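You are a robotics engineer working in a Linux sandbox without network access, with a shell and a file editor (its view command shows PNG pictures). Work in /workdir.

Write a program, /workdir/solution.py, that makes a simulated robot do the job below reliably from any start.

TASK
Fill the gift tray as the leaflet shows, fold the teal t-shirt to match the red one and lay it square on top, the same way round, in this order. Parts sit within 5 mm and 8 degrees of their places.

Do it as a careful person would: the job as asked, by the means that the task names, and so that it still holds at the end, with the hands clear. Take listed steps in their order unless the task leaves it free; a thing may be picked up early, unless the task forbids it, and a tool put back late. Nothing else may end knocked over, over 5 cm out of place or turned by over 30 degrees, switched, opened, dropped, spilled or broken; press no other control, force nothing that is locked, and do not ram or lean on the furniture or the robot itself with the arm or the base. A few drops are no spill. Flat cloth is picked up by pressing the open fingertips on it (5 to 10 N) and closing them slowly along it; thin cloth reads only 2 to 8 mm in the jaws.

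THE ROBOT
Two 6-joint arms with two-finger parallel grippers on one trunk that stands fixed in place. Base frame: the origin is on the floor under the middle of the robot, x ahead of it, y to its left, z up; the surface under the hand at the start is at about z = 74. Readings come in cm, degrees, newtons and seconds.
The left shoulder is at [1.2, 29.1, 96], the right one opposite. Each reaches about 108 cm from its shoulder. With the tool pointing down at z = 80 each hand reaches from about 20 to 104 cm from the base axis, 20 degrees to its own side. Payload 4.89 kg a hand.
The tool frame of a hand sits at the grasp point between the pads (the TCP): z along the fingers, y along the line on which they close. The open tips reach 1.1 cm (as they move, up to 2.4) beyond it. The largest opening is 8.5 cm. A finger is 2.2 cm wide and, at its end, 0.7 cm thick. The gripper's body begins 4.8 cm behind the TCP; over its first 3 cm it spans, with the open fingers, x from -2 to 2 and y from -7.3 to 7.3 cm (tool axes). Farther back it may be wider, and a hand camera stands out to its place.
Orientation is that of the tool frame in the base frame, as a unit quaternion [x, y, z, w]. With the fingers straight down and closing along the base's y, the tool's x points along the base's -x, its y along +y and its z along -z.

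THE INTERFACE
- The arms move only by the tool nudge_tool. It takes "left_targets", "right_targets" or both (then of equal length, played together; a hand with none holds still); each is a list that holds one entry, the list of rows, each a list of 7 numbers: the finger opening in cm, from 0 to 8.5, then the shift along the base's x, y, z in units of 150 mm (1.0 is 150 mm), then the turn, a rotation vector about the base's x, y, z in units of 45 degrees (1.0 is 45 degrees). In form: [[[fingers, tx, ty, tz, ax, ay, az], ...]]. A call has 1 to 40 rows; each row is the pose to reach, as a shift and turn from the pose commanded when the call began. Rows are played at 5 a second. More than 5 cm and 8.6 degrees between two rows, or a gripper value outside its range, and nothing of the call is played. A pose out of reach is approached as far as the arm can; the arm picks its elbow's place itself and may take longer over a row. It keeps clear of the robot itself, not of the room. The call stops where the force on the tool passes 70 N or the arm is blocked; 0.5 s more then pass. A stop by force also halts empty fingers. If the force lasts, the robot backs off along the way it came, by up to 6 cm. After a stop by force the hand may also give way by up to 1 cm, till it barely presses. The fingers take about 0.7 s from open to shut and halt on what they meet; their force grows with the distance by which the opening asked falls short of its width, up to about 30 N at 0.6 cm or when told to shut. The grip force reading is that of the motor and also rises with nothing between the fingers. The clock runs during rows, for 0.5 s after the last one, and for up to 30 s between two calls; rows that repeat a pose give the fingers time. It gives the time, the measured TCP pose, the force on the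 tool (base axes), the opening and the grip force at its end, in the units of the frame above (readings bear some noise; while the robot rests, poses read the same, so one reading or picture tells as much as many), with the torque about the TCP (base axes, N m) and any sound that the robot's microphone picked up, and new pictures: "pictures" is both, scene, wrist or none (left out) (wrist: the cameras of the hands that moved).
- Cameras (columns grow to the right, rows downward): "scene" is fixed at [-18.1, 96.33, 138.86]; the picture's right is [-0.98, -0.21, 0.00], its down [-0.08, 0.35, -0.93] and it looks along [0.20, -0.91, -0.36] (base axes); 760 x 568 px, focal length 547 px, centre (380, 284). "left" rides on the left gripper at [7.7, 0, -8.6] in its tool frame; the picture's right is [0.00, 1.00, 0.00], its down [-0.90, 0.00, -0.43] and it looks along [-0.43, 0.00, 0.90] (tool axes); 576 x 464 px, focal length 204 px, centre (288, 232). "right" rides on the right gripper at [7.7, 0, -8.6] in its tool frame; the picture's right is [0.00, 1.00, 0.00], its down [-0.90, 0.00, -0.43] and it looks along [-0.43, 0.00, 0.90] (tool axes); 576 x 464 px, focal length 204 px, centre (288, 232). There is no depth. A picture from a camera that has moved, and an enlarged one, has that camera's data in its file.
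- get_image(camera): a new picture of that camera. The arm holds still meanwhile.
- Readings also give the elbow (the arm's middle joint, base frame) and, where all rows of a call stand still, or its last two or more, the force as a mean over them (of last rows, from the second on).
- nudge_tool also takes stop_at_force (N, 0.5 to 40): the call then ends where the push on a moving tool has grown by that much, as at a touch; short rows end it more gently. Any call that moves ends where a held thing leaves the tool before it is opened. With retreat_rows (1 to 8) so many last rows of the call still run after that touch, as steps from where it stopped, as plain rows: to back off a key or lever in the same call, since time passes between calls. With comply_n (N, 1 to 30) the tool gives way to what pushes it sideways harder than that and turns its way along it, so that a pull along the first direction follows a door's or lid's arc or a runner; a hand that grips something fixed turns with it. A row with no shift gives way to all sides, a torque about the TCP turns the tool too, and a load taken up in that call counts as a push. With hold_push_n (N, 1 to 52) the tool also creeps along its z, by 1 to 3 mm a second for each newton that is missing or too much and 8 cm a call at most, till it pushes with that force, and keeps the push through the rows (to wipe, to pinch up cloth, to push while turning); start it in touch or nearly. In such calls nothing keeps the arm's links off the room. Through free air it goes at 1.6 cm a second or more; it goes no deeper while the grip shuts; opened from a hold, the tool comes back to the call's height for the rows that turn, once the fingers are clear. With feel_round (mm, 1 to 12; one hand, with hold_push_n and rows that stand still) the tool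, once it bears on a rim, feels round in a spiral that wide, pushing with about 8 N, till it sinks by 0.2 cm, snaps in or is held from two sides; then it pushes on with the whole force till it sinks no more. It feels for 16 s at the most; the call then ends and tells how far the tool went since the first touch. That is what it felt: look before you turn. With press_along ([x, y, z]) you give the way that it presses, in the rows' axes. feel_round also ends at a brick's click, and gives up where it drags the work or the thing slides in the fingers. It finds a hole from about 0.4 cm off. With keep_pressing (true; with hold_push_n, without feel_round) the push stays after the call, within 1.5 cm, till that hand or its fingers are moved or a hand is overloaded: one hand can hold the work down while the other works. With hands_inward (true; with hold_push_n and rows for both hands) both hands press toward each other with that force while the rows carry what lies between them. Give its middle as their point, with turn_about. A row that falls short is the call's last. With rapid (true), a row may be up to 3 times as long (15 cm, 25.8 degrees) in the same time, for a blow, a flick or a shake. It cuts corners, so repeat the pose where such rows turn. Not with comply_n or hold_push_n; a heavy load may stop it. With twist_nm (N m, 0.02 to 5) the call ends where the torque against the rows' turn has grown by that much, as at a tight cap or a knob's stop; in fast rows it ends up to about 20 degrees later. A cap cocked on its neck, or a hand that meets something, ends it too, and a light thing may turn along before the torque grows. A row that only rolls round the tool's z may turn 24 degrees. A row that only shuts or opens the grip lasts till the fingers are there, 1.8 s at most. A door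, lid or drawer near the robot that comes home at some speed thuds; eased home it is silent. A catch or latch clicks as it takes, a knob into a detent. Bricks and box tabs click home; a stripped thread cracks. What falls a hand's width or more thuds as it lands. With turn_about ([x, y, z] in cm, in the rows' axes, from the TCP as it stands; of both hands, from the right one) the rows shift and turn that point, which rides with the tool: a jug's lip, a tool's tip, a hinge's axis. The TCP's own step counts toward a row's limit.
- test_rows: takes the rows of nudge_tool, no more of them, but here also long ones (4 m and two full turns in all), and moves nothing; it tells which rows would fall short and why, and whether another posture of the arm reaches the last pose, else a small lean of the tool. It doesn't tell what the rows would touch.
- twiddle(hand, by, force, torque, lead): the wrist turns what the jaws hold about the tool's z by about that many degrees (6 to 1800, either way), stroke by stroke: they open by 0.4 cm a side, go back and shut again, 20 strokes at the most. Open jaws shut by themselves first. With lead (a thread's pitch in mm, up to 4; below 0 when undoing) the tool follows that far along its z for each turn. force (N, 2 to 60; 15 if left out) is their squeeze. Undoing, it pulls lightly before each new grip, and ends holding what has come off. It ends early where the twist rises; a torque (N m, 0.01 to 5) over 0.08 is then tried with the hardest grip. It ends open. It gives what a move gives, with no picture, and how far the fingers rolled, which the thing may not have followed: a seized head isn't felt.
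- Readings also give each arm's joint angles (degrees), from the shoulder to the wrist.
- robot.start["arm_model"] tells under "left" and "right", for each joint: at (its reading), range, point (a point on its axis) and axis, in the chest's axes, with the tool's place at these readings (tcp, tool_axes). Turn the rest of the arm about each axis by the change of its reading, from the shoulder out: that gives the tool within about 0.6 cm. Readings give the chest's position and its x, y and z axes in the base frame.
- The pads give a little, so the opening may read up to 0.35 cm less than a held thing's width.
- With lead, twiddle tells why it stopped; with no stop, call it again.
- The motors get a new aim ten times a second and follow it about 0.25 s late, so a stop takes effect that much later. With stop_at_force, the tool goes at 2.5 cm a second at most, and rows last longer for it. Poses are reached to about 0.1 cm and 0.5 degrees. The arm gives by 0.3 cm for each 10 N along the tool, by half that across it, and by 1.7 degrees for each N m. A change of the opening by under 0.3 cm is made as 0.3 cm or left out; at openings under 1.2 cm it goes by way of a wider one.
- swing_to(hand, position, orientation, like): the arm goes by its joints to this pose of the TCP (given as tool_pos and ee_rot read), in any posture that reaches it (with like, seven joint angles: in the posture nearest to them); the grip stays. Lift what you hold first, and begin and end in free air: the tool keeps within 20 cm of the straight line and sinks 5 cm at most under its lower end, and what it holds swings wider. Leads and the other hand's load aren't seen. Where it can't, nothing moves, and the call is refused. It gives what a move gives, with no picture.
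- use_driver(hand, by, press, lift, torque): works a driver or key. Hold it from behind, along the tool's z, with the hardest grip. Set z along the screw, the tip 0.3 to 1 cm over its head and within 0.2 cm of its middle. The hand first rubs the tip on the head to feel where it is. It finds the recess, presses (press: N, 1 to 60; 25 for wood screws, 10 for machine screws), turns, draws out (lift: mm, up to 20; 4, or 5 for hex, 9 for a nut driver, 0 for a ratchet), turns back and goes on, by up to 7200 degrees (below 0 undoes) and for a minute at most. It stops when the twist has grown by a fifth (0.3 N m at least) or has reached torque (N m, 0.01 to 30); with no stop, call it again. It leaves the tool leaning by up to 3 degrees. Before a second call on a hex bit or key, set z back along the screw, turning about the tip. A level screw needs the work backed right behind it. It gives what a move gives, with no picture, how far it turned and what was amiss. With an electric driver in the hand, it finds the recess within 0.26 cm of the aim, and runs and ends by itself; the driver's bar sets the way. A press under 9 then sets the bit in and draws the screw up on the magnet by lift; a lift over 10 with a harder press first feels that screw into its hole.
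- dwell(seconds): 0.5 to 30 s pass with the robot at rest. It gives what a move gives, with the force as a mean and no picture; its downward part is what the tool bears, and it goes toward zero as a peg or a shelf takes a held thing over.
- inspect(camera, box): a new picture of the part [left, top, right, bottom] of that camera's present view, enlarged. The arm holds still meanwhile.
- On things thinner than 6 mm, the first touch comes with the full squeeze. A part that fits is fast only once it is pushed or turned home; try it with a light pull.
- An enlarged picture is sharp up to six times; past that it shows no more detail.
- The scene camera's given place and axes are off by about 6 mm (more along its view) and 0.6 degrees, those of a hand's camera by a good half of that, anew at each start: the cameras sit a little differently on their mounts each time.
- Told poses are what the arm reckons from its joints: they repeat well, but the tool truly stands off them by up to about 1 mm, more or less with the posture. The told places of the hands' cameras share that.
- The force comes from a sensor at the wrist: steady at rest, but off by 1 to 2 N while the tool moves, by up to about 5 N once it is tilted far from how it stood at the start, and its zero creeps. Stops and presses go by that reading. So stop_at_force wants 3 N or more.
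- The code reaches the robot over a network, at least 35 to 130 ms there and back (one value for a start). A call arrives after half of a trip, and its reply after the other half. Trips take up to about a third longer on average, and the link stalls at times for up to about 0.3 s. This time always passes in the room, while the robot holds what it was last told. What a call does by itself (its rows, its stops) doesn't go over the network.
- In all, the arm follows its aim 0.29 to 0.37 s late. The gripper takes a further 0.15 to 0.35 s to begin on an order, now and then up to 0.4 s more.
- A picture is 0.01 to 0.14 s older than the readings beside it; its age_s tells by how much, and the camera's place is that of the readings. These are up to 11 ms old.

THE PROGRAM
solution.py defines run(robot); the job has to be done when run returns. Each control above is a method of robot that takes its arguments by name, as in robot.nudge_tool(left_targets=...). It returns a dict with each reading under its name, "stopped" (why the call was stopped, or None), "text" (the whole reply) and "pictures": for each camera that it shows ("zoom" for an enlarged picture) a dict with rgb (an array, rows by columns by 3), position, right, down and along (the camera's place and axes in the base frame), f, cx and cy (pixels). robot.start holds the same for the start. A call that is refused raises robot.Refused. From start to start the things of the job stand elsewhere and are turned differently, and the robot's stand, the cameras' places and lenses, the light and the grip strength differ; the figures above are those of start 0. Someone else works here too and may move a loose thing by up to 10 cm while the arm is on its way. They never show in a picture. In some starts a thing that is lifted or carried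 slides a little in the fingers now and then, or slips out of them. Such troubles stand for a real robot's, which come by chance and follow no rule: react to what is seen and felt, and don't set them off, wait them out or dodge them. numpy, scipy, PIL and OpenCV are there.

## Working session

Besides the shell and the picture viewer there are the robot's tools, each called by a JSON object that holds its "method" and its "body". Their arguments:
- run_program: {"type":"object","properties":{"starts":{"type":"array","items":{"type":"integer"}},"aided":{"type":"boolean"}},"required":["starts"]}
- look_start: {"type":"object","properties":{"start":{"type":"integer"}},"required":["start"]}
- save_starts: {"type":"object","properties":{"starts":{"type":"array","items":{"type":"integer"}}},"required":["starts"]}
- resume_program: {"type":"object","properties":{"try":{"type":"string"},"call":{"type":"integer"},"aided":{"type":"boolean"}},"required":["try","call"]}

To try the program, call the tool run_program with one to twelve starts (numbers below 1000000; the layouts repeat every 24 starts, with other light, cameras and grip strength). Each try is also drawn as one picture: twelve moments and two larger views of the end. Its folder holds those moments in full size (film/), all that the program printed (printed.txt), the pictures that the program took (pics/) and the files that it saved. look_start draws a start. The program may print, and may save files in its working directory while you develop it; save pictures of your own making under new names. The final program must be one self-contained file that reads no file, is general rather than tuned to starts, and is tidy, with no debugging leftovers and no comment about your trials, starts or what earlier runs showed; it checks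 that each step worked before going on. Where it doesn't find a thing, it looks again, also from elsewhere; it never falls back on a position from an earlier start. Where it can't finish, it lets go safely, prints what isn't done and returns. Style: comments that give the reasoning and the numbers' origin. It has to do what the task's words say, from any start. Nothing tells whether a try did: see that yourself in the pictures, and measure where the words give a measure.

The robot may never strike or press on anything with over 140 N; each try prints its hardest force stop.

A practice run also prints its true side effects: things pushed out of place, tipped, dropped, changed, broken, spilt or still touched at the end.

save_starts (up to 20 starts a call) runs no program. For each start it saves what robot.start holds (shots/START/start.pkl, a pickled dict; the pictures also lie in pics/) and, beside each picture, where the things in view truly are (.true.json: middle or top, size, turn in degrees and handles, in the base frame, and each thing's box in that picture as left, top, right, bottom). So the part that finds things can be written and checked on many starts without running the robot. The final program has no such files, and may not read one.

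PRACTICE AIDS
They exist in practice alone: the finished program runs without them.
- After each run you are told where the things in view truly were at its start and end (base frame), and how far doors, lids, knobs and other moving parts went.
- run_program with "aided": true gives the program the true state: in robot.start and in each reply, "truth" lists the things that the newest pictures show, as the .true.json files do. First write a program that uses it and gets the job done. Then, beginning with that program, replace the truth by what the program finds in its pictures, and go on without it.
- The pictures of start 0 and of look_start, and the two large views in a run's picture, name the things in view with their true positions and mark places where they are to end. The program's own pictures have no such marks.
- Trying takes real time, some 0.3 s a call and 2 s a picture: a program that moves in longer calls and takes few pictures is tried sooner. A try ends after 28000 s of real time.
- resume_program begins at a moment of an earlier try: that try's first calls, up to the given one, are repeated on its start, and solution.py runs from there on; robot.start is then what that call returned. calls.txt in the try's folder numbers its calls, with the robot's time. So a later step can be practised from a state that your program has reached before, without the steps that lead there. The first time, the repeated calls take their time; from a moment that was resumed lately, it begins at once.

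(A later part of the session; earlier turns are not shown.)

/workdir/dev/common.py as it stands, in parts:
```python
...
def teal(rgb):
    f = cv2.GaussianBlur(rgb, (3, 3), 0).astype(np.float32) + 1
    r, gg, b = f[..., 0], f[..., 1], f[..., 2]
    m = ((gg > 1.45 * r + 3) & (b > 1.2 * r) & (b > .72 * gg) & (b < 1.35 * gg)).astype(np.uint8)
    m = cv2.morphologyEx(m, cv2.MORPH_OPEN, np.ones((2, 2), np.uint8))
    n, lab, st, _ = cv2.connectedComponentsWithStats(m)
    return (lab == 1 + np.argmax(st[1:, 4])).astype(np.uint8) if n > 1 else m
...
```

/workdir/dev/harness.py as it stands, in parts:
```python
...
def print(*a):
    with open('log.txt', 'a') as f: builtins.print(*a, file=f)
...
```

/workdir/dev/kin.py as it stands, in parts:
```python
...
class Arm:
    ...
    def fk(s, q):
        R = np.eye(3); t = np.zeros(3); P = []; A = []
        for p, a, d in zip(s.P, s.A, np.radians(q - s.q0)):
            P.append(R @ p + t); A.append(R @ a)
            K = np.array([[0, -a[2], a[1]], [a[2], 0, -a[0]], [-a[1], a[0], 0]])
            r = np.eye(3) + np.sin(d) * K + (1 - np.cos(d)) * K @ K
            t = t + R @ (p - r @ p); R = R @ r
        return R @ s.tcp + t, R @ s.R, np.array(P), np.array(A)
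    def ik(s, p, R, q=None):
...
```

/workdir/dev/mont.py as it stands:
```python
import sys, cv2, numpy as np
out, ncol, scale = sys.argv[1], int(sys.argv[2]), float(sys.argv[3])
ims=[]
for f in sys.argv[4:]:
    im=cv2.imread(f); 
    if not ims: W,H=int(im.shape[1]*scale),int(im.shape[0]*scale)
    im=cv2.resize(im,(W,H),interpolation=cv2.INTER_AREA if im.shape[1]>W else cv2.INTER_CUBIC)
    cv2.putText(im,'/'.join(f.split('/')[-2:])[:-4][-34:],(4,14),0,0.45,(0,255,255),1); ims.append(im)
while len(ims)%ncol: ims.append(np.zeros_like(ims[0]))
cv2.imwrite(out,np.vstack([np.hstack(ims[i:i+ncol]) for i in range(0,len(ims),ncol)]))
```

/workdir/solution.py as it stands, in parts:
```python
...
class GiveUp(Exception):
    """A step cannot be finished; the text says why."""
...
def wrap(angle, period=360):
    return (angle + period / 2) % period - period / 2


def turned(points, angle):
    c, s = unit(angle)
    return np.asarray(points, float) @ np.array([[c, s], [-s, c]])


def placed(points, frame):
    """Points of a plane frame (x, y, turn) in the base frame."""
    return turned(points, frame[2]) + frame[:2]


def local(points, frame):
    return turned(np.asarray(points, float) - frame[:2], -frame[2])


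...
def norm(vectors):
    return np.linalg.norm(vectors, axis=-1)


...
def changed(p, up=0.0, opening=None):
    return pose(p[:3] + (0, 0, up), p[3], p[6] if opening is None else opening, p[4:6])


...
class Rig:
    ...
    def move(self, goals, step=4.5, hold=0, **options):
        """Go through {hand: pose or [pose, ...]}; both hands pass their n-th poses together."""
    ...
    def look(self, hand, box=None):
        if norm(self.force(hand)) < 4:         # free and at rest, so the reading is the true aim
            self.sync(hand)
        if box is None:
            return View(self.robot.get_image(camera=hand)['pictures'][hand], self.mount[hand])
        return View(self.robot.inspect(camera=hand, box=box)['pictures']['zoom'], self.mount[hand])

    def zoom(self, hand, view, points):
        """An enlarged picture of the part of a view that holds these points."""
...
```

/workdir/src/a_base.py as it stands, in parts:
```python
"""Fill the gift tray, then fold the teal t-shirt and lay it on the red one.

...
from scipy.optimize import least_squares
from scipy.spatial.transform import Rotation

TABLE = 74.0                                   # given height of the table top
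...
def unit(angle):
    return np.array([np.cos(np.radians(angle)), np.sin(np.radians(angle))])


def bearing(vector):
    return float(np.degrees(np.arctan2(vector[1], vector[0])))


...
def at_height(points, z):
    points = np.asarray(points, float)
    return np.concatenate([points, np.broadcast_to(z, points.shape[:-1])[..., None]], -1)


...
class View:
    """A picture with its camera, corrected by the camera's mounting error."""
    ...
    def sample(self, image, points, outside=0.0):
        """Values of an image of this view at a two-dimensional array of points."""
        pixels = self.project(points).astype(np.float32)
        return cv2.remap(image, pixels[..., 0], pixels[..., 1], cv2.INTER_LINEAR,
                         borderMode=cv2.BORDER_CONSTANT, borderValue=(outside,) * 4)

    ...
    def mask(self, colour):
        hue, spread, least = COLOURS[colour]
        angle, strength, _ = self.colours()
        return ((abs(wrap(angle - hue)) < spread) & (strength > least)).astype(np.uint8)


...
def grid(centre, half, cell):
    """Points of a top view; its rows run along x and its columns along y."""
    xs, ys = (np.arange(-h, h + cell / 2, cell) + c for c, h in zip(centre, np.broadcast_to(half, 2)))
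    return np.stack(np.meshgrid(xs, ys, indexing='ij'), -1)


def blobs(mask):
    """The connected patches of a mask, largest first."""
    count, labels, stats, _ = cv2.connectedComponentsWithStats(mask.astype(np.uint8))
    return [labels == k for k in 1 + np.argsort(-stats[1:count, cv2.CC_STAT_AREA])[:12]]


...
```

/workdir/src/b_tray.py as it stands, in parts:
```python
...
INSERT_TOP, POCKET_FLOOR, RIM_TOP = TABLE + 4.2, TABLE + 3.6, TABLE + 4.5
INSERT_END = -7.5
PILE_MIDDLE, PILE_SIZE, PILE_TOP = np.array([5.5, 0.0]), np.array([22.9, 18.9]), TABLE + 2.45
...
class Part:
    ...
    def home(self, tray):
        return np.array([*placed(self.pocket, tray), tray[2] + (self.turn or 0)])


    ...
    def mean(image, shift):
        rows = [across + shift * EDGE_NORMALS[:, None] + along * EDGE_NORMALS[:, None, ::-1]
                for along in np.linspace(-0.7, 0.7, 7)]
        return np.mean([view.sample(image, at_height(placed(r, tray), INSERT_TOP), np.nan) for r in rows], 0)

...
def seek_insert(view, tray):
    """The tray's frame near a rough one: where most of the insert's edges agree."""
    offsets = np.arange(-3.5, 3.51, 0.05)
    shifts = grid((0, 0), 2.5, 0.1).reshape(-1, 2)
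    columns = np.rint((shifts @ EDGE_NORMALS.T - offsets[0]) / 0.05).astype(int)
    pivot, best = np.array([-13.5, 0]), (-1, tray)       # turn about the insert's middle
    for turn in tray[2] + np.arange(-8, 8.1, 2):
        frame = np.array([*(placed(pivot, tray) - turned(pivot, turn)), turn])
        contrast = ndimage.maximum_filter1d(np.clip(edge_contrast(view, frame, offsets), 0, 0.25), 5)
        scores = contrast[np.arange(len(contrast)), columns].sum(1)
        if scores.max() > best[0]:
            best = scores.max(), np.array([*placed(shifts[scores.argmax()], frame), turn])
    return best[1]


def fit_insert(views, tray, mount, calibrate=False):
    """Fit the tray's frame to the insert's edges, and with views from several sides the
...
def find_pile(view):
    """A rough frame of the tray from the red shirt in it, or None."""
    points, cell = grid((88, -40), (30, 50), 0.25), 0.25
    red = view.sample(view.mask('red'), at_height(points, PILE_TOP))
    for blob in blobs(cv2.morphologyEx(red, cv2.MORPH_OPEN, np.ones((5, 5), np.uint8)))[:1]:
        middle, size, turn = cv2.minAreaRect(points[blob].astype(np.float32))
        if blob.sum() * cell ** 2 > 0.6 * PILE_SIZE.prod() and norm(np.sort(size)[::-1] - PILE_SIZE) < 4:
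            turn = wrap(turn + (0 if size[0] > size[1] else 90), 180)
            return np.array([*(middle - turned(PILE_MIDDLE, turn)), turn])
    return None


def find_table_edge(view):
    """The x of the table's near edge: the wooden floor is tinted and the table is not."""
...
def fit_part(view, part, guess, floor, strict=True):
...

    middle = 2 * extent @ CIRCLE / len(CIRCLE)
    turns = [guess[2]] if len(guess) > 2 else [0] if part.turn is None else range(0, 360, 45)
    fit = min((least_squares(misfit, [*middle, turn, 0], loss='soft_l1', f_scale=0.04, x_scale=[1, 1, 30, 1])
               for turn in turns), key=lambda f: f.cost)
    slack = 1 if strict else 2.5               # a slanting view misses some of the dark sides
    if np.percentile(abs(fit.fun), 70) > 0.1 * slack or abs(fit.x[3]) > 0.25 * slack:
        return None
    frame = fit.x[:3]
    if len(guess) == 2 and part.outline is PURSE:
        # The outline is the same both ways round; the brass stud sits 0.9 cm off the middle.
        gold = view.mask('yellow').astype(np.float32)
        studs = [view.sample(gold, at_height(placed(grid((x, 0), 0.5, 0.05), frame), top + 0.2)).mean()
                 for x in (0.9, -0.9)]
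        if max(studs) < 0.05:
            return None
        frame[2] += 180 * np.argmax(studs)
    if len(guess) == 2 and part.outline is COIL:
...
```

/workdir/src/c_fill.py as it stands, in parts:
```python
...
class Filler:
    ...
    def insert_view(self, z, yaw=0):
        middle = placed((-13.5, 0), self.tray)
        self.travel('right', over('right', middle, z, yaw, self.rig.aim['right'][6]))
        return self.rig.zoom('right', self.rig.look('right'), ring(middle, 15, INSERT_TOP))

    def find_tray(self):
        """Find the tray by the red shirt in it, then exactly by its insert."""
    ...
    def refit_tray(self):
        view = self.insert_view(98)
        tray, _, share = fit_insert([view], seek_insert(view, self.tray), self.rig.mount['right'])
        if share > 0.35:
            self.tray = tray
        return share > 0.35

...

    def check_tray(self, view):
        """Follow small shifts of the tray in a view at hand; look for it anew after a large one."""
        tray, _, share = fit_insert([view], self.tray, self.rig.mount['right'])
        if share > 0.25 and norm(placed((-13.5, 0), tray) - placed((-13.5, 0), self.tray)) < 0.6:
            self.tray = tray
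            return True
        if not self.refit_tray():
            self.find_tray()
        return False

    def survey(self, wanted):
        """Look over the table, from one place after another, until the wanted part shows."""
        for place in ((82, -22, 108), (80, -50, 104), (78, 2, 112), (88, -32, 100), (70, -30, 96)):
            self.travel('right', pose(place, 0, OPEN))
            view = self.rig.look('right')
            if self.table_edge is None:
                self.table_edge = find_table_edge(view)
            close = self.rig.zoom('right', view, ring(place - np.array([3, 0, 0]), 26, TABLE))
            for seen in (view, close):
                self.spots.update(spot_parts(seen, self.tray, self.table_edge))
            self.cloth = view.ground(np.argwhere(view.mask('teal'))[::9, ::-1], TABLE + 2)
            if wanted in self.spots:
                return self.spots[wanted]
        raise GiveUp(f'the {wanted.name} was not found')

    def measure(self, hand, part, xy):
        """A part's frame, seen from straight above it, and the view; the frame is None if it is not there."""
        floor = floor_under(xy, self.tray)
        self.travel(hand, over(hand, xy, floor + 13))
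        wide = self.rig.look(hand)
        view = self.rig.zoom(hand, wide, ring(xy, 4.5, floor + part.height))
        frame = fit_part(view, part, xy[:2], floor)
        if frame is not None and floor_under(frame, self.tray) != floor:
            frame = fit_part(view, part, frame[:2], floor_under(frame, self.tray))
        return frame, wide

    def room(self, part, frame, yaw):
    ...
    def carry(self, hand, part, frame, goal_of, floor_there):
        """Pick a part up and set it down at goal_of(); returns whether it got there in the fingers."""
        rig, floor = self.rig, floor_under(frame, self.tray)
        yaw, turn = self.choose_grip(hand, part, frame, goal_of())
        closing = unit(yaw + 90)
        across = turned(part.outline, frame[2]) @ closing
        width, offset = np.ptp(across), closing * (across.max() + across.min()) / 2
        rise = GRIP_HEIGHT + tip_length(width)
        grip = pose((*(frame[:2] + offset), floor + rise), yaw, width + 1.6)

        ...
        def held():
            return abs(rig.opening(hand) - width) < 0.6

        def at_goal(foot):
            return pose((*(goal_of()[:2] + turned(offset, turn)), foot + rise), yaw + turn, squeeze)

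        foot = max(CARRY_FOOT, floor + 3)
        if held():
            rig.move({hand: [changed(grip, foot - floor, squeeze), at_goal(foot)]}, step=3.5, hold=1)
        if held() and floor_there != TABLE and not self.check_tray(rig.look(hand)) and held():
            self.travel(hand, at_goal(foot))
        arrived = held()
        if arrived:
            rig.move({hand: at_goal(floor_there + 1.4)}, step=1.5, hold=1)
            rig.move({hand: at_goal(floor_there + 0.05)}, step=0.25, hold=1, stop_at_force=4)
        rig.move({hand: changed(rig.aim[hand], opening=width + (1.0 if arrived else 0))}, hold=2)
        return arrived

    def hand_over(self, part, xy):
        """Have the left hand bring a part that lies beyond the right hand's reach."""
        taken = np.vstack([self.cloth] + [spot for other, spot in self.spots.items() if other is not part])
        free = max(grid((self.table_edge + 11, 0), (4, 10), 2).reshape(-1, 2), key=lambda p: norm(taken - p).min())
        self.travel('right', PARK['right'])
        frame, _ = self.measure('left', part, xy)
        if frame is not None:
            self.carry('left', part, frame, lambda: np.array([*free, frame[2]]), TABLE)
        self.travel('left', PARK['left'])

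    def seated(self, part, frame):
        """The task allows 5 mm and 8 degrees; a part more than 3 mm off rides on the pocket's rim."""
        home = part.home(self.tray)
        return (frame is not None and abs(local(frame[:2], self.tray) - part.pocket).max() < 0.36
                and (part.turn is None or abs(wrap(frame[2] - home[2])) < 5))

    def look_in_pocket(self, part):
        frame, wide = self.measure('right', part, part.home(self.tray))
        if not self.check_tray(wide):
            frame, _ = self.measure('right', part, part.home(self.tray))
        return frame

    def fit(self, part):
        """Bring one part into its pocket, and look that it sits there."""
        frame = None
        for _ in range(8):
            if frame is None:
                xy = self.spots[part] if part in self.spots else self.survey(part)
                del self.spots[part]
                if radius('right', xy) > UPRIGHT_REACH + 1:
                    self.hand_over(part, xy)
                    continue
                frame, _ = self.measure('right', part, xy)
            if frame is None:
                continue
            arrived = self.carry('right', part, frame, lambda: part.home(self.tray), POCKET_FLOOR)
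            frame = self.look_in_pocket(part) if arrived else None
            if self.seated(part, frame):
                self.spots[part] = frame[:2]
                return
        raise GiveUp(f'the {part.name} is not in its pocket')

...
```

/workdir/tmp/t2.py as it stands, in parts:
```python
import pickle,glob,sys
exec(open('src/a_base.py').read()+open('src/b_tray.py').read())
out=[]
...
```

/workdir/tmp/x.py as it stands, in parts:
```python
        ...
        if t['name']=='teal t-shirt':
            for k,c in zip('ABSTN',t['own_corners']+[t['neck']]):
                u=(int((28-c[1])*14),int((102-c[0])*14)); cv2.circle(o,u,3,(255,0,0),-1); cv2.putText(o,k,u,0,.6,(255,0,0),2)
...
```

```bash
cd /workdir; python3 - <<'E'
s=open('src/c_fill.py').read()
old=s[s.index("    def check_tray("):s.index("    def survey(")]
s=s.replace(old,'''    def tray_stayed(self, view):
        """Whether a view at hand still shows the tray where it was; if not, find it anew."""
        tray, _, share = fit_insert([view], self.tray, self.rig.mount['right'])
        if share > 0.22 and norm(placed(INSERT_MIDDLE, tray) - placed(INSERT_MIDDLE, self.tray)) < 0.35:
            return True
        self.follow_tray()
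        return False

    def follow_tray(self):
        if not self.refit_tray():
            self.find_tray()

''')
s=s.replace("placed((-13.5, 0), self.tray)","placed(INSERT_MIDDLE, self.tray)").replace("self.check_tray(rig.look(hand))","self.tray_stayed(rig.look(hand))")
s=s.replace("for seen in (view, close):","for seen in (close, view):")
s=s.replace('''        """A part's frame, seen from straight above it, and the view; the frame is None if it is not there."""''','''        """A part's frame, seen from straight above it, or None if it is not there."""''')
s=s.replace("""        wide = self.rig.look(hand)
        view = self.rig.zoom(hand, wide, ring""","""        view = self.rig.zoom(hand, self.rig.look(hand), ring""").replace("        return frame, wide\n","        return frame\n").replace("frame, _ = self.measure","frame = self.measure")
s=s.replace('''returns whether it got there in the fingers."""''','''returns None if it was not brought there,
        else whether it went all the way down."""''')
s=s.replace("""> 0.7:
            return False
        if not rig.move({hand: grip}, step=0.5, hold=1, stop_at_force=6):
            return False""","""> 0.7:
            return None
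        if not rig.move({hand: grip}, step=0.5, hold=1, stop_at_force=6):
            return None""")
old=s[s.index("        arrived = held()"):s.index("    def hand_over(")]
s=s.replace(old,'''        if not held():
            return None
        rig.move({hand: at_goal(floor_there + 1.6)}, step=1.5, hold=1)
        down = rig.move({hand: at_goal(floor_there + 0.05)}, step=0.25, hold=1, stop_at_force=4)
        rig.move({hand: changed(rig.aim[hand], opening=width + 1.0)}, hold=2)
        return down

''')
old=s[s.index("    def seated("):s.index("    def fit(")]
s=s.replace(old,'''    def seated(self, part, frame, down=True):
        """The task allows 5 mm and 8 degrees.  A part that was not felt to go down may ride on the
        pocket's rim, so it passes only well within the pocket's play."""
        if frame is None:
            return False
        play = 0.38 if down else (part.pocket_size - np.ptp(turned(part.outline, part.turn or 0), axis=0)) / 2 - 0.04
        return ((abs(local(frame[:2], self.tray) - part.pocket) < play).all()
                and (part.turn is None or abs(wrap(frame[2] - part.home(self.tray)[2])) < 5))

''')
old=s[s.index("            arrived = self.carry("):s.index("        raise GiveUp(f'the {part.name} is not in")]
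s=s.replace(old,'''            down = self.carry('right', part, frame, lambda: part.home(self.tray), POCKET_FLOOR)
            self.follow_tray()
            frame = None if down is None else self.measure('right', part, part.home(self.tray))
            if self.seated(part, frame, down):
                self.spots[part] = frame[:2]
                return
''')
s=s.replace("""            frame = self.look_in_pocket(part)
            if not self.seated(part, frame):""","""            if not self.seated(part, self.measure('right', part, part.home(self.tray))):""")
open('src/c_fill.py','w').write(s)
s=open('src/b_tray.py').read()
s=s.replace("INSERT_END = -7.5","INSERT_MIDDLE, INSERT_END = np.array([-13.3, 0.0]), -7.5")
s=s.replace("    pivot, best = np.array([-13.5, 0]), (-1, tray)       # turn about the insert's middle\n","    best = -1, tray\n").replace("placed(pivot, tray) - turned(pivot, turn)","placed(INSERT_MIDDLE, tray) - turned(INSERT_MIDDLE, turn)")
s=s.replace("    frame = fit.x[:3]\n","    frame = np.array([*fit.x[:2], wrap(fit.x[2])])\n")
open('src/b_tray.py','w').write(s)
E
python3 dev/mont.py tmp/m2.png 4 0.75 $(for s in 0 4 9 12 13 15 19 21; do ls runs/011_start$s/*hang*.png; done); for s in 0 4 9 12 13 15 19 21; do echo start $s; grep -A1 "^strip\|^taut" runs/011_start$s/log.txt | grep own | cut -c10-; done
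```

```text
start 0
[[81.8, -27.9, 89.5], [81.9, -25.1, 84.3], [85.3, -15.8, 75.2], [77.6, -18.3, 75.3]] neck [85.9, -22.1, 74.2] 0.17 99.1
[[86.5, 22.4, 74.2], [81.4, 26.5, 74.2], [79.0, 31.0, 94.5], [76.7, 15.1, 74.1]] neck [83.8, 32.8, 77.4] 0.2 97.8
[[96.3, -17.9, 90.6], [95.3, 10.9, 89.8], [91.8, 20.6, 114.4], [92.6, -19.6, 114.5]] neck [94.4, -0.9, 107.8] 0.13 118.7
start 4
[[79.5, -25.0, 85.2], [81.2, -25.2, 81.8], [89.2, -11.1, 74.1], [72.9, -14.0, 74.1]] neck [84.1, -9.8, 75.0] 0.26 97.8
[[81.1, 17.8, 75.4], [74.3, 11.9, 75.4], [85.6, 32.5, 74.1], [72.9, 29.9, 81.6]] neck [84.9, 32.1, 90.9] 0.25 98.7
[[97.6, -9.7, 113.1], [90.3, -17.7, 114.5], [99.8, 3.8, 99.6], [86.9, 11.7, 102.4]] neck [96.5, 16.4, 112.0] 0.26 119.3
start 9
[[79.2, -27.6, 86.8], [77.8, -25.9, 83.7], [85.3, -10.7, 74.8], [77.8, -18.8, 74.1]] neck [85.4, -15.6, 74.4] 0.18 97.6
[[84.7, 4.7, 74.2], [87.5, 14.4, 76.0], [79.7, 30.0, 95.3], [82.1, 5.1, 74.1]] neck [79.2, 23.6, 75.6] 0.25 97.7
[[93.7, -23.5, 112.6], [93.0, -7.6, 110.1], [92.5, 24.9, 115.5], [91.5, -10.0, 88.5]] neck [93.4, 13.8, 96.1] 0.19 118.4
start 12
[[89.3, -25.1, 74.1], [78.9, -34.1, 75.6], [80.6, -31.2, 94.9], [87.8, -12.2, 74.1]] neck [80.6, -27.0, 76.6] 0.2 97.9
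[[83.4, 23.9, 74.7], [81.3, 3.6, 74.2], [81.9, 8.7, 74.1], [82.7, 29.7, 95.2]] neck [79.6, 28.0, 77.9] 0.27 97.5
[[96.4, -4.1, 100.6], [93.4, -23.1, 115.8], [91.6, -7.0, 89.8], [95.4, 23.1, 116.0]] neck [92.8, 15.2, 100.6] 0.19 118.1
start 13
[[75.8, -17.0, 74.2], [75.1, -27.3, 74.4], [81.5, -28.4, 95.3], [84.6, -23.5, 74.1]] neck [80.9, -25.9, 78.6] 0.16 97.8
[[80.1, 29.7, 95.0], [82.0, 35.0, 74.4], [87.6, 11.2, 74.9], [81.5, 11.5, 74.4]] neck [79.8, 9.5, 74.2] 0.23 98.2
[[92.8, 20.7, 115.2], [98.3, 6.8, 99.8], [95.2, -17.0, 112.9], [97.2, -1.1, 95.7]] neck [92.3, -18.2, 110.6] 0.17 119.2
start 15
[[75.5, -26.3, 74.2], [79.8, -28.9, 74.2], [82.0, -29.2, 75.6], [75.8, -34.7, 74.1]] neck [87.9, -28.1, 81.1] 0.15 97.0
[[76.8, 33.0, 88.9], [78.8, 33.8, 83.7], [81.3, 16.1, 74.1], [77.5, 13.2, 74.1]] neck [92.6, 7.6, 74.6] 0.3 97.6
[[91.3, 16.7, 108.2], [95.0, 21.2, 103.4], [98.5, -7.3, 89.8], [91.7, -17.1, 102.1]] neck [97.4, -21.0, 111.2] 0.23 118.2
start 19
[[76.8, -15.7, 74.2], [76.0, -17.9, 75.5], [81.4, -25.4, 85.3], [83.6, -21.0, 74.9]] neck [83.1, -30.4, 88.3] 0.18 97.2
[[79.8, 30.2, 94.5], [82.3, 29.5, 97.1], [87.8, 19.3, 74.1], [80.1, 25.7, 74.1]] neck [80.6, 7.8, 74.9] 0.21 98.2
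[[92.7, 19.6, 114.1], [94.5, 19.5, 117.7], [98.4, -7.9, 102.0], [96.8, -8.4, 101.9]] neck [92.8, -17.3, 114.8] 0.18 120.0
start 21
[[80.4, -27.8, 91.1], [78.4, -24.5, 85.1], [82.1, -14.9, 74.1], [79.4, -16.7, 74.1]] neck [80.9, -19.6, 74.2] 0.17 99.1
[[77.8, 2.1, 74.2], [76.5, 9.2, 76.0], [80.6, 30.6, 94.3], [88.8, 10.8, 74.1]] neck [82.7, 14.0, 81.8] 0.21 95.7
[[93.4, -26.4, 115.6], [97.8, -8.2, 103.4], [93.0, 25.7, 114.5], [95.2, -13.0, 86.5]] neck [94.5, 10.1, 95.3] 0.16 118.6
```

View /workdir/tmp/m2.png

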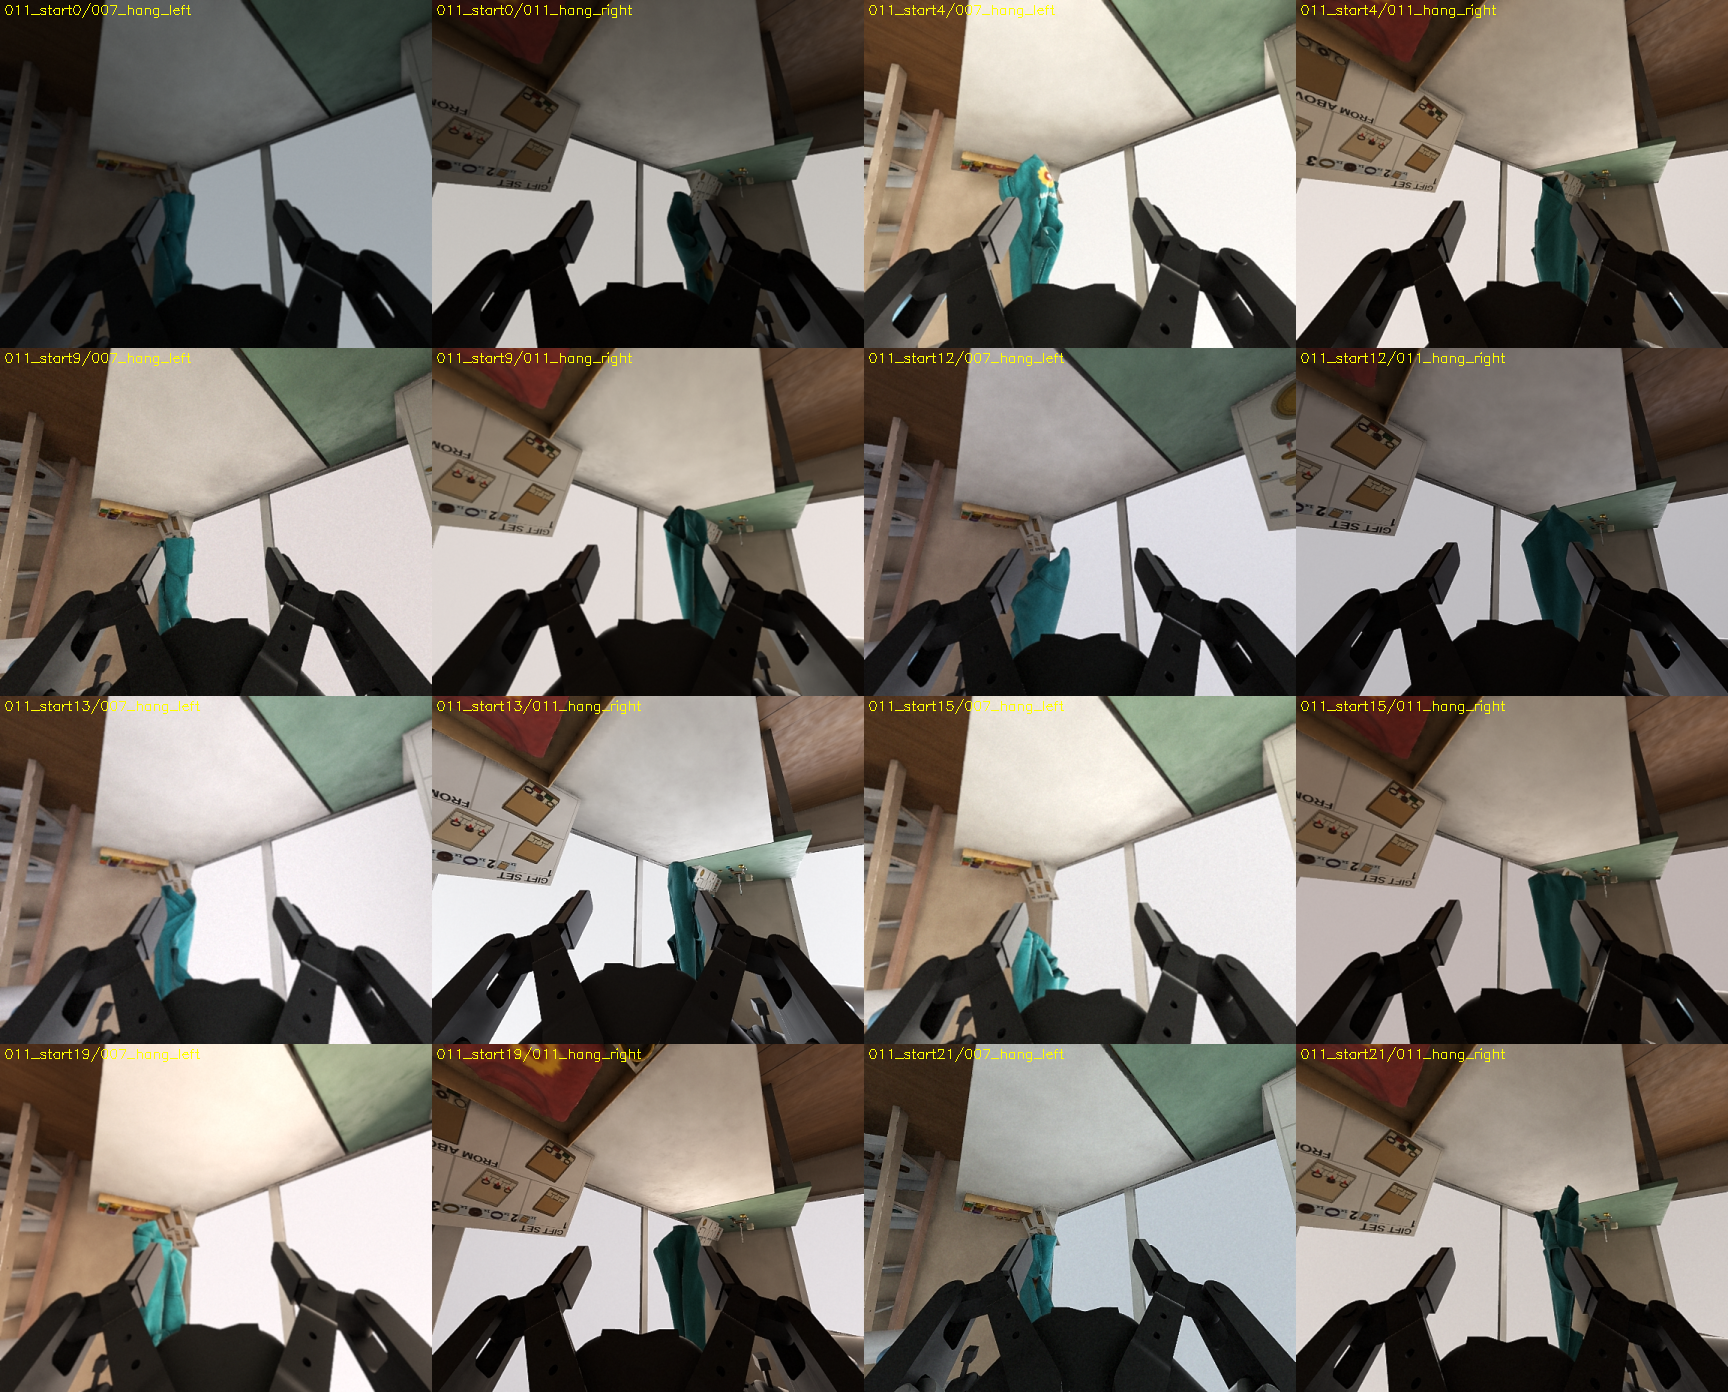

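```bash
cd /workdir; cat > src/d_shirt.py <<'E'


# ------------------------------------------------------------------ seeing the teal shirt

# The shirt's frame has its origin between the collar's two points, y across the shirt and
# x down to the hem.  The pattern is measured in top views of the shirt lying flat.
COLLAR, SHOULDER, SLEEVE, CUFF, ARMPIT, HEM = (np.array(p) for p in (
    (0, 5.1), (4.6, 14.0), (11.7, 25.4), (20.0, 20.1), (18.6, 16.2), (43.3, 15.5)))
HALF_PATTERN = np.array([(1.7, 0), (1.25, 2.8), COLLAR, SHOULDER, SLEEVE, CUFF, ARMPIT, HEM])
CELL = 0.25
CLOTH_GRID = grid((85, 0), (42, 52), CELL)


def resampled(polygon, step):
    """Evenly spaced points round a polygon, and the outward normals there."""
    if cv2.contourArea(polygon.astype(np.float32), oriented=True) < 0:
        polygon = polygon[::-1]
    closed = np.vstack([polygon, polygon[:1]])
    run = np.r_[0, np.cumsum(norm(np.diff(closed, axis=0)))]
    at = np.linspace(0, run[-1], max(int(run[-1] / step), 8), endpoint=False)
    points = np.column_stack([np.interp(at, run, column) for column in closed.T])
    along = np.roll(points, -1, 0) - np.roll(points, 1, 0)
    return points, along[:, ::-1] * (1, -1) / np.maximum(norm(along), 1e-6)[:, None]


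PATTERN, PATTERN_NORMALS = resampled(np.vstack([HALF_PATTERN, HALF_PATTERN[:0:-1] * (1, -1)]), 1.0)


class Cloth:
    """The teal shirt from above: the union of several views, since fingers hide part of each."""

    def __init__(self, views, z=TABLE + 0.4):
        points = at_height(CLOTH_GRID, z)
        teal, self.print = (np.max([v.sample(v.mask(colour) * 255, points) for v in views], 0) > 127
                            for colour in ('teal', 'yellow'))
        patches = blobs(cv2.morphologyEx(teal.astype(np.uint8), cv2.MORPH_CLOSE, np.ones((3, 3), np.uint8)))
        if not patches or patches[0].sum() * CELL ** 2 < 60:
            raise GiveUp('the teal shirt was not found')
        self.mask = ndimage.binary_fill_holes(patches[0])
        self.print &= self.mask
        self.points, self.area = CLOTH_GRID[self.mask], self.mask.sum() * CELL ** 2
        border = max(cv2.findContours(self.mask.astype(np.uint8), cv2.RETR_EXTERNAL, cv2.CHAIN_APPROX_NONE)[0], key=len)
        border = CLOTH_GRID[border[:, 0, 1], border[:, 0, 0]]
        self.rim, self.normals = resampled(ndimage.gaussian_filter1d(border, 1.2, axis=0, mode='wrap'), 0.5)
        self.tree = cKDTree(self.rim)
        self.nearest = self.tree.query(CLOTH_GRID[::2, ::2])[1]

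    def cells(self, points, every=1):
        index = np.rint((points - CLOTH_GRID[0, 0]) / (CELL * every)).astype(int)
        index = np.clip(index, 0, (np.array(self.mask.shape) - 1) // every)
        return index[..., 0], index[..., 1]

    def covers(self, points):
        return self.mask[self.cells(points)]

    def agreement(self, points, normals, slack):
        """For pattern points laid on the table: 1 on an edge that faces the same way, down to 0."""
        index = self.nearest[self.cells(points, 2)]
        gap = points - self.rim[index]
        across = abs((gap * self.normals[index]).sum(-1))
        facing = (normals * self.normals[index]).sum(-1)
        return np.clip(1.5 - across / slack, 0, 1) * np.clip((facing - 0.8) / 0.1, 0, 1) * (norm(gap) < slack + 0.6)

    def settle(self, frame, use):
        """Refine a frame of the pattern on the edges that agree with it."""
        for slack in (1.2, 0.9, 0.7, 0.6):
            points = placed(PATTERN[use], frame)
            weight = self.agreement(points, turned(PATTERN_NORMALS[use], frame[2]), slack)
            index, middle = self.tree.query(points)[1], points.mean(0)
            normals, arms = self.normals[index], points - middle
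            rows = np.c_[normals, (arms[:, 0] * normals[:, 1] - arms[:, 1] * normals[:, 0]) / 20] * weight[:, None]
            gaps = ((self.rim[index] - points) * normals).sum(1) * weight
            step = np.linalg.solve(rows.T @ rows + 0.3 * np.eye(3), rows.T @ gaps)
            turn = np.degrees(step[2] / 20)
            frame = np.array([*(middle + turned(frame[:2] - middle, turn) + step[:2]), frame[2] + turn])
        return frame

    def match(self, use=slice(None)):
        """Lay the pattern on the outline: its frame, and how well each pattern point agrees."""
        mine, span = self.rim[::3], 6          # chords of 9 cm along both outlines are laid on each other
        chords = np.roll(mine, -span, 0) - mine
        theirs = np.roll(PATTERN, -9, 0) - PATTERN
        i, j = np.nonzero(abs(norm(chords)[:, None] - norm(theirs)) < 0.6)
        spin = (chords[i] @ (1, 1j)) / (theirs[j] @ (1, 1j))
        spin /= abs(spin)
        shift = (mine + chords / 2)[i] @ (1, 1j) - spin * ((PATTERN + theirs / 2)[j] @ (1, 1j))
        points = spin[:, None] * (PATTERN[use][::2] @ (1, 1j)) + shift[:, None]
        normals = spin[:, None] * (PATTERN_NORMALS[use][::2] @ (1, 1j))
        rough = self.agreement(np.stack([points.real, points.imag], -1), np.stack([normals.real, normals.imag], -1), 1.2)
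        frames = [self.settle(np.array([shift[k].real, shift[k].imag, np.angle(spin[k], deg=True)]), use)
                  for k in np.argsort(-rough.sum(1))[:40]]
        fits = [self.agreement(placed(PATTERN, f), turned(PATTERN_NORMALS, f[2]), 0.7) for f in frames]
        best = int(np.argmax([fit[use].sum() for fit in fits]))
        return frames[best], fits[best]

    def corners(self):
        """Tips of the outline: place, direction into the cloth, and likeness to a flat corner of the pattern."""
        def legs(count):
            return np.roll(self.rim, count, 0) - self.rim, np.roll(self.rim, -count, 0) - self.rim

        def angle(count):
            back, ahead = legs(count)
            return np.angle((back @ (1, 1j)) / (ahead @ (1, 1j)), deg=True) % 360

        near, far = angle(3), angle(8)
        blunt = near + far
        tips = np.nonzero((blunt == ndimage.minimum_filter1d(blunt, 11, mode='wrap')) & (far < 140))[0]
        back, ahead = legs(8)
        inward = back / norm(back)[:, None] + ahead / norm(ahead)[:, None]
        # A corner of the cloth is a sharp right angle between straight edges; a fold's end is round.
        likeness = np.clip(1.3 - abs(near - 100) / 35 - abs(far - 93) / 35 - (8 - norm(back) - norm(ahead)), 0, 1)
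        return [(self.rim[k], bearing(inward[k]), likeness[k]) for k in tips]
E
sed -i 's/^from scipy.spatial.transform import Rotation/from scipy.spatial import cKDTree\nfrom scipy.spatial.transform import Rotation/' src/a_base.py
cat > dev/viz.py <<'E'
import pickle,glob,time,sys
exec(''.join(open('/workdir/src/'+f).read() for f in ('a_base.py','b_tray.py','d_shirt.py')))
np.set_printoptions(precision=1,suppress=True,linewidth=200)
def load(f):
    p=pickle.load(open(f,'rb')); m=p.get('mount'); return View(p,np.zeros(6) if m is None else m)
def draw(files,label='',S=6,X=(50,116),Y=(-40,40),z=74.4,match=True):
    V=[load(f) for f in files]; G=at_height(np.stack(np.meshgrid(np.arange(X[1],X[0],-1/S),np.arange(Y[1],Y[0],-1/S),indexing='ij'),-1),z)
    ims=np.array([v.sample(v.rgb,G) for v in V]); ok=np.array([v.sample(v.mask('teal')*255,G)>127 for v in V])*1000+(ims.sum(-1)>120)*100-np.arange(len(V))[:,None,None]
    im=np.take_along_axis(ims,ok.argmax(0)[None,...,None],0)[0][...,::-1].copy()
    im=np.clip(im*(200/np.percentile(im,80)),0,255).astype(np.uint8)
    px=lambda p:(int((Y[1]-p[1])*S),int((X[1]-p[0])*S))
    if match:
      try:
        c=Cloth(V); fr,fit=c.match(); label+=f' a{c.area:.0f} m{fit.sum():.0f} pr{c.print.sum()*CELL**2:.0f}'
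        for p,w in zip(placed(PATTERN,fr),fit): cv2.circle(im,px(p),1,(0,0,255) if w>.5 else (60,60,60),-1)
        for p,d,q in c.corners(): cv2.circle(im,px(p),5,(255,0,255),1); cv2.putText(im,f'{q*9.9:.0f}',px(p-2.5*unit(d)),0,.4,(160,0,160),1)
      except GiveUp: pass
    for t in V[0].picture.get('truth') or []:
        if t['name']=='teal t-shirt':
            for n,p in zip('ABSTN',t['own_corners']+[t['neck']]): cv2.putText(im,n,px(p),0,.45,(0,255,255),1)
    cv2.putText(im,label,(3,13),0,.45,(0,0,0),3); cv2.putText(im,label,(3,13),0,.45,(255,255,255),1); return im
def sheet(ims,n,out='/workdir/tmp/m2.png'):
    ims=list(ims)
    while len(ims)%n: ims.append(ims[0]*0)
    cv2.imwrite(out,np.vstack([np.hstack(ims[i:i+n]) for i in range(0,len(ims),n)]))
E
cat > tmp/t3.py <<'E'
exec(open('/workdir/dev/viz.py').read())
t=time.time()
sheet([draw(sorted(glob.glob(f'runs/011_start{s}/*end*_right.pkl'))[::-1],str(s),S=7,X=(55,116)) for s in (0,4,9,12,13,15,19,21)]+[draw(glob.glob('runs/011_start0/*heap_*.pkl'),'heap',S=7,X=(55,116))],3); print(time.time()-t, len(PATTERN), cv2.contourArea(PATTERN.astype(np.float32)))
E
python3 tmp/t3.py
```

```text
2.2105298042297363 166 1465.7321955446826
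```

View /workdir/tmp/m2.png

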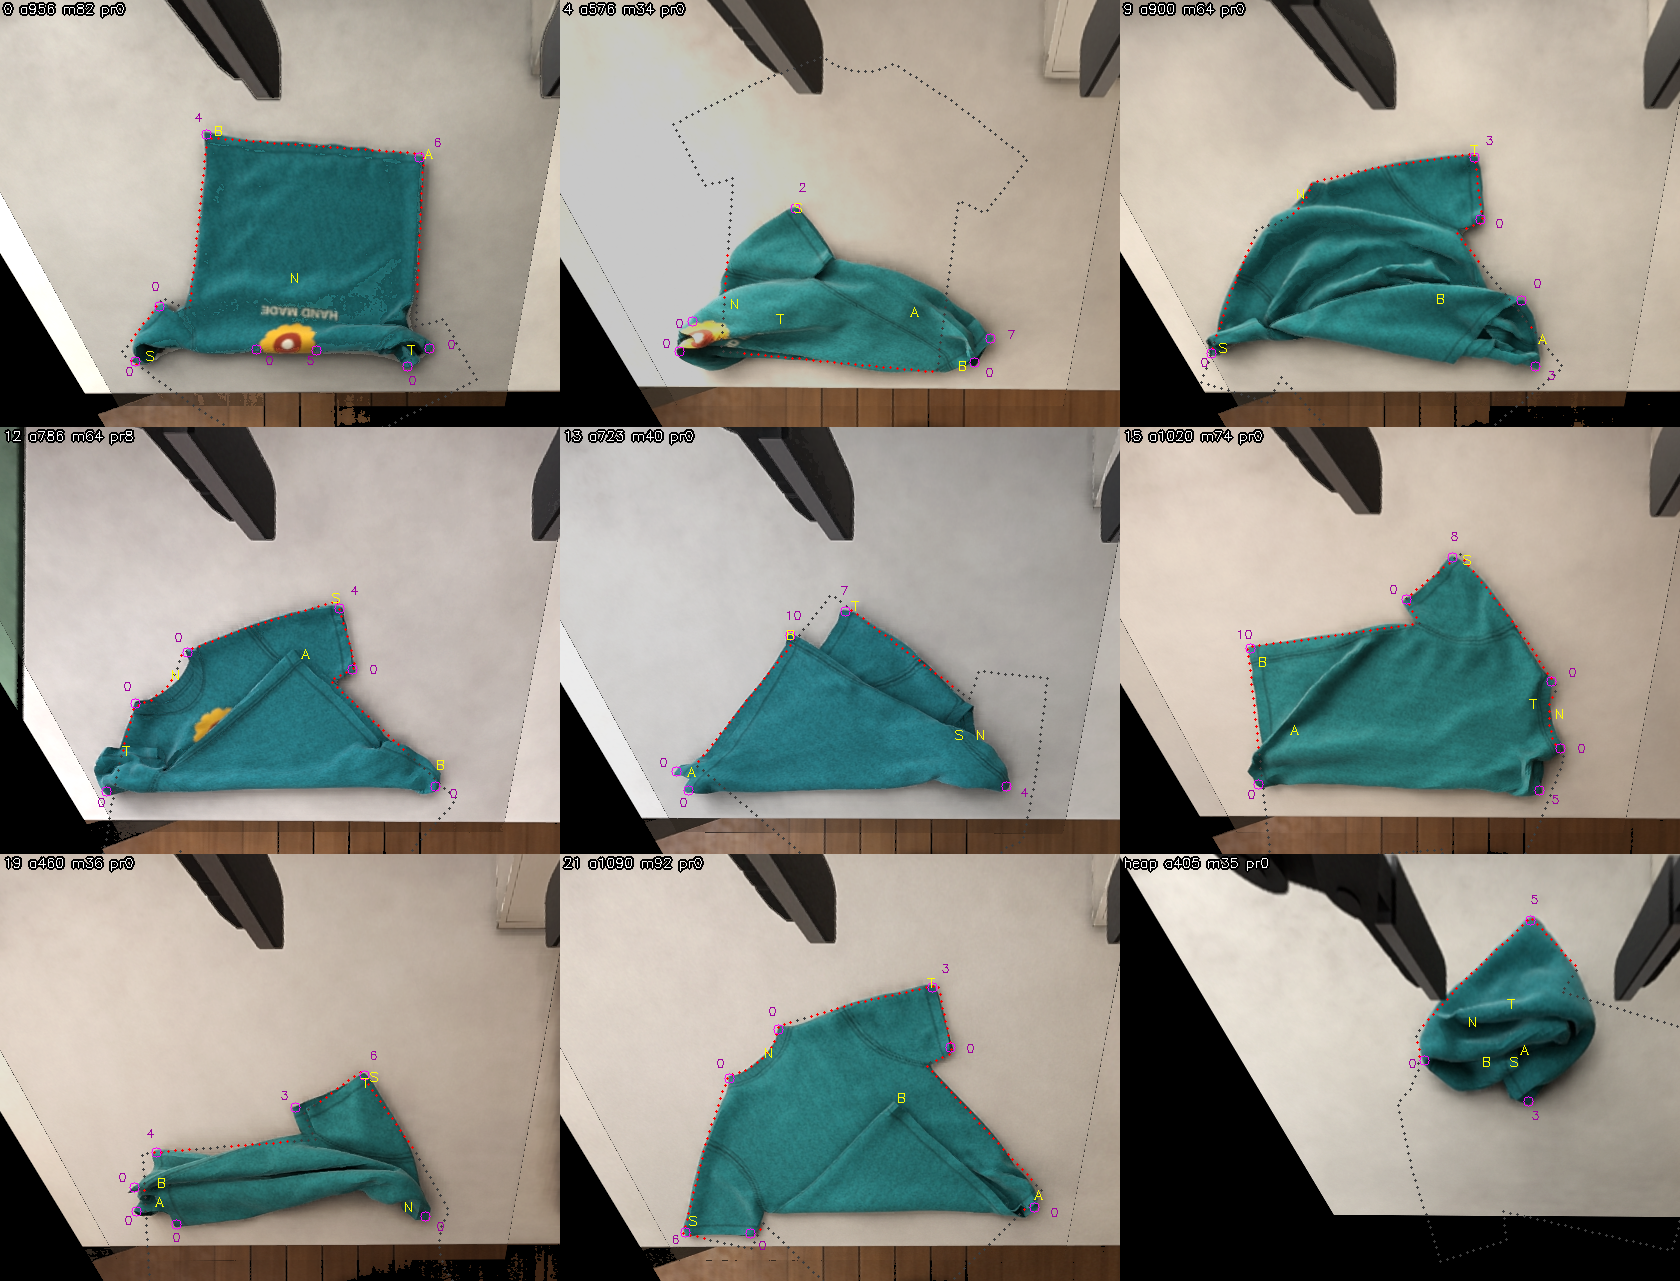

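```bash
cd /workdir
python3 - <<'E'
import sys; sys.path.insert(0,'dev')
from kin import *
np.set_printoptions(precision=2,suppress=True,linewidth=200)
for k in (0,7,13):
  st=pickle.load(open(f'shots/{k}/start.pkl','rb'))
  for h in ('right','left')[:2 if k==0 else 1]:
    a=Arm(st['arm_model'][h],np.array(st['chest position']))
    q,e=a.ik(np.array([80,-42. if h=='right' else 42,80]),Rot.from_quat([0,1,0,0]).as_matrix()); x,R,P,A=a.fk(q)
    print(k,h,q,st['chest position']); 
    if k==0: print(np.c_[P,A])
    else: print(P[0])
E
```

```text
0 right [-10.45  45.19  78.49 123.69  90.   -10.45] [0.0, 0.02, 96.0]
[[  6.   -41.98  96.     0.     0.     1.  ]
 [  8.5  -28.41  96.     0.18   0.98   0.  ]
 [ 35.78 -46.76 125.95   0.18   0.98   0.  ]
 [ 67.86 -52.67 104.21  -0.18  -0.98   0.  ]
 [ 70.16 -40.18 104.21  -0.98   0.18   0.  ]
 [ 79.99 -42.    94.21   0.    -0.    -1.  ]]
0 left [-10.42  45.2   78.48 123.68  90.01 -10.42] [0.0, 0.02, 96.0]
[[  6.    42.02  96.     0.     0.    -1.  ]
 [  8.49  28.45  96.    -0.18   0.98   0.  ]
 [ 35.79  46.78 125.95  -0.18   0.98  -0.  ]
 [ 67.87  52.69 104.21   0.18  -0.98   0.  ]
 [ 70.16  40.2  104.21   0.98   0.18  -0.  ]
 [ 80.    42.01  94.21  -0.    -0.     1.  ]]
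7 right [-10.43  45.23  78.45 123.69  90.   -10.43] [-0.01, 0.0, 96.01]
[  5.99 -42.    96.01]
13 right [-10.45  45.16  78.53 123.69  90.   -10.45] [0.02, 0.01, 95.98]
[  6.02 -41.99  95.98]
```

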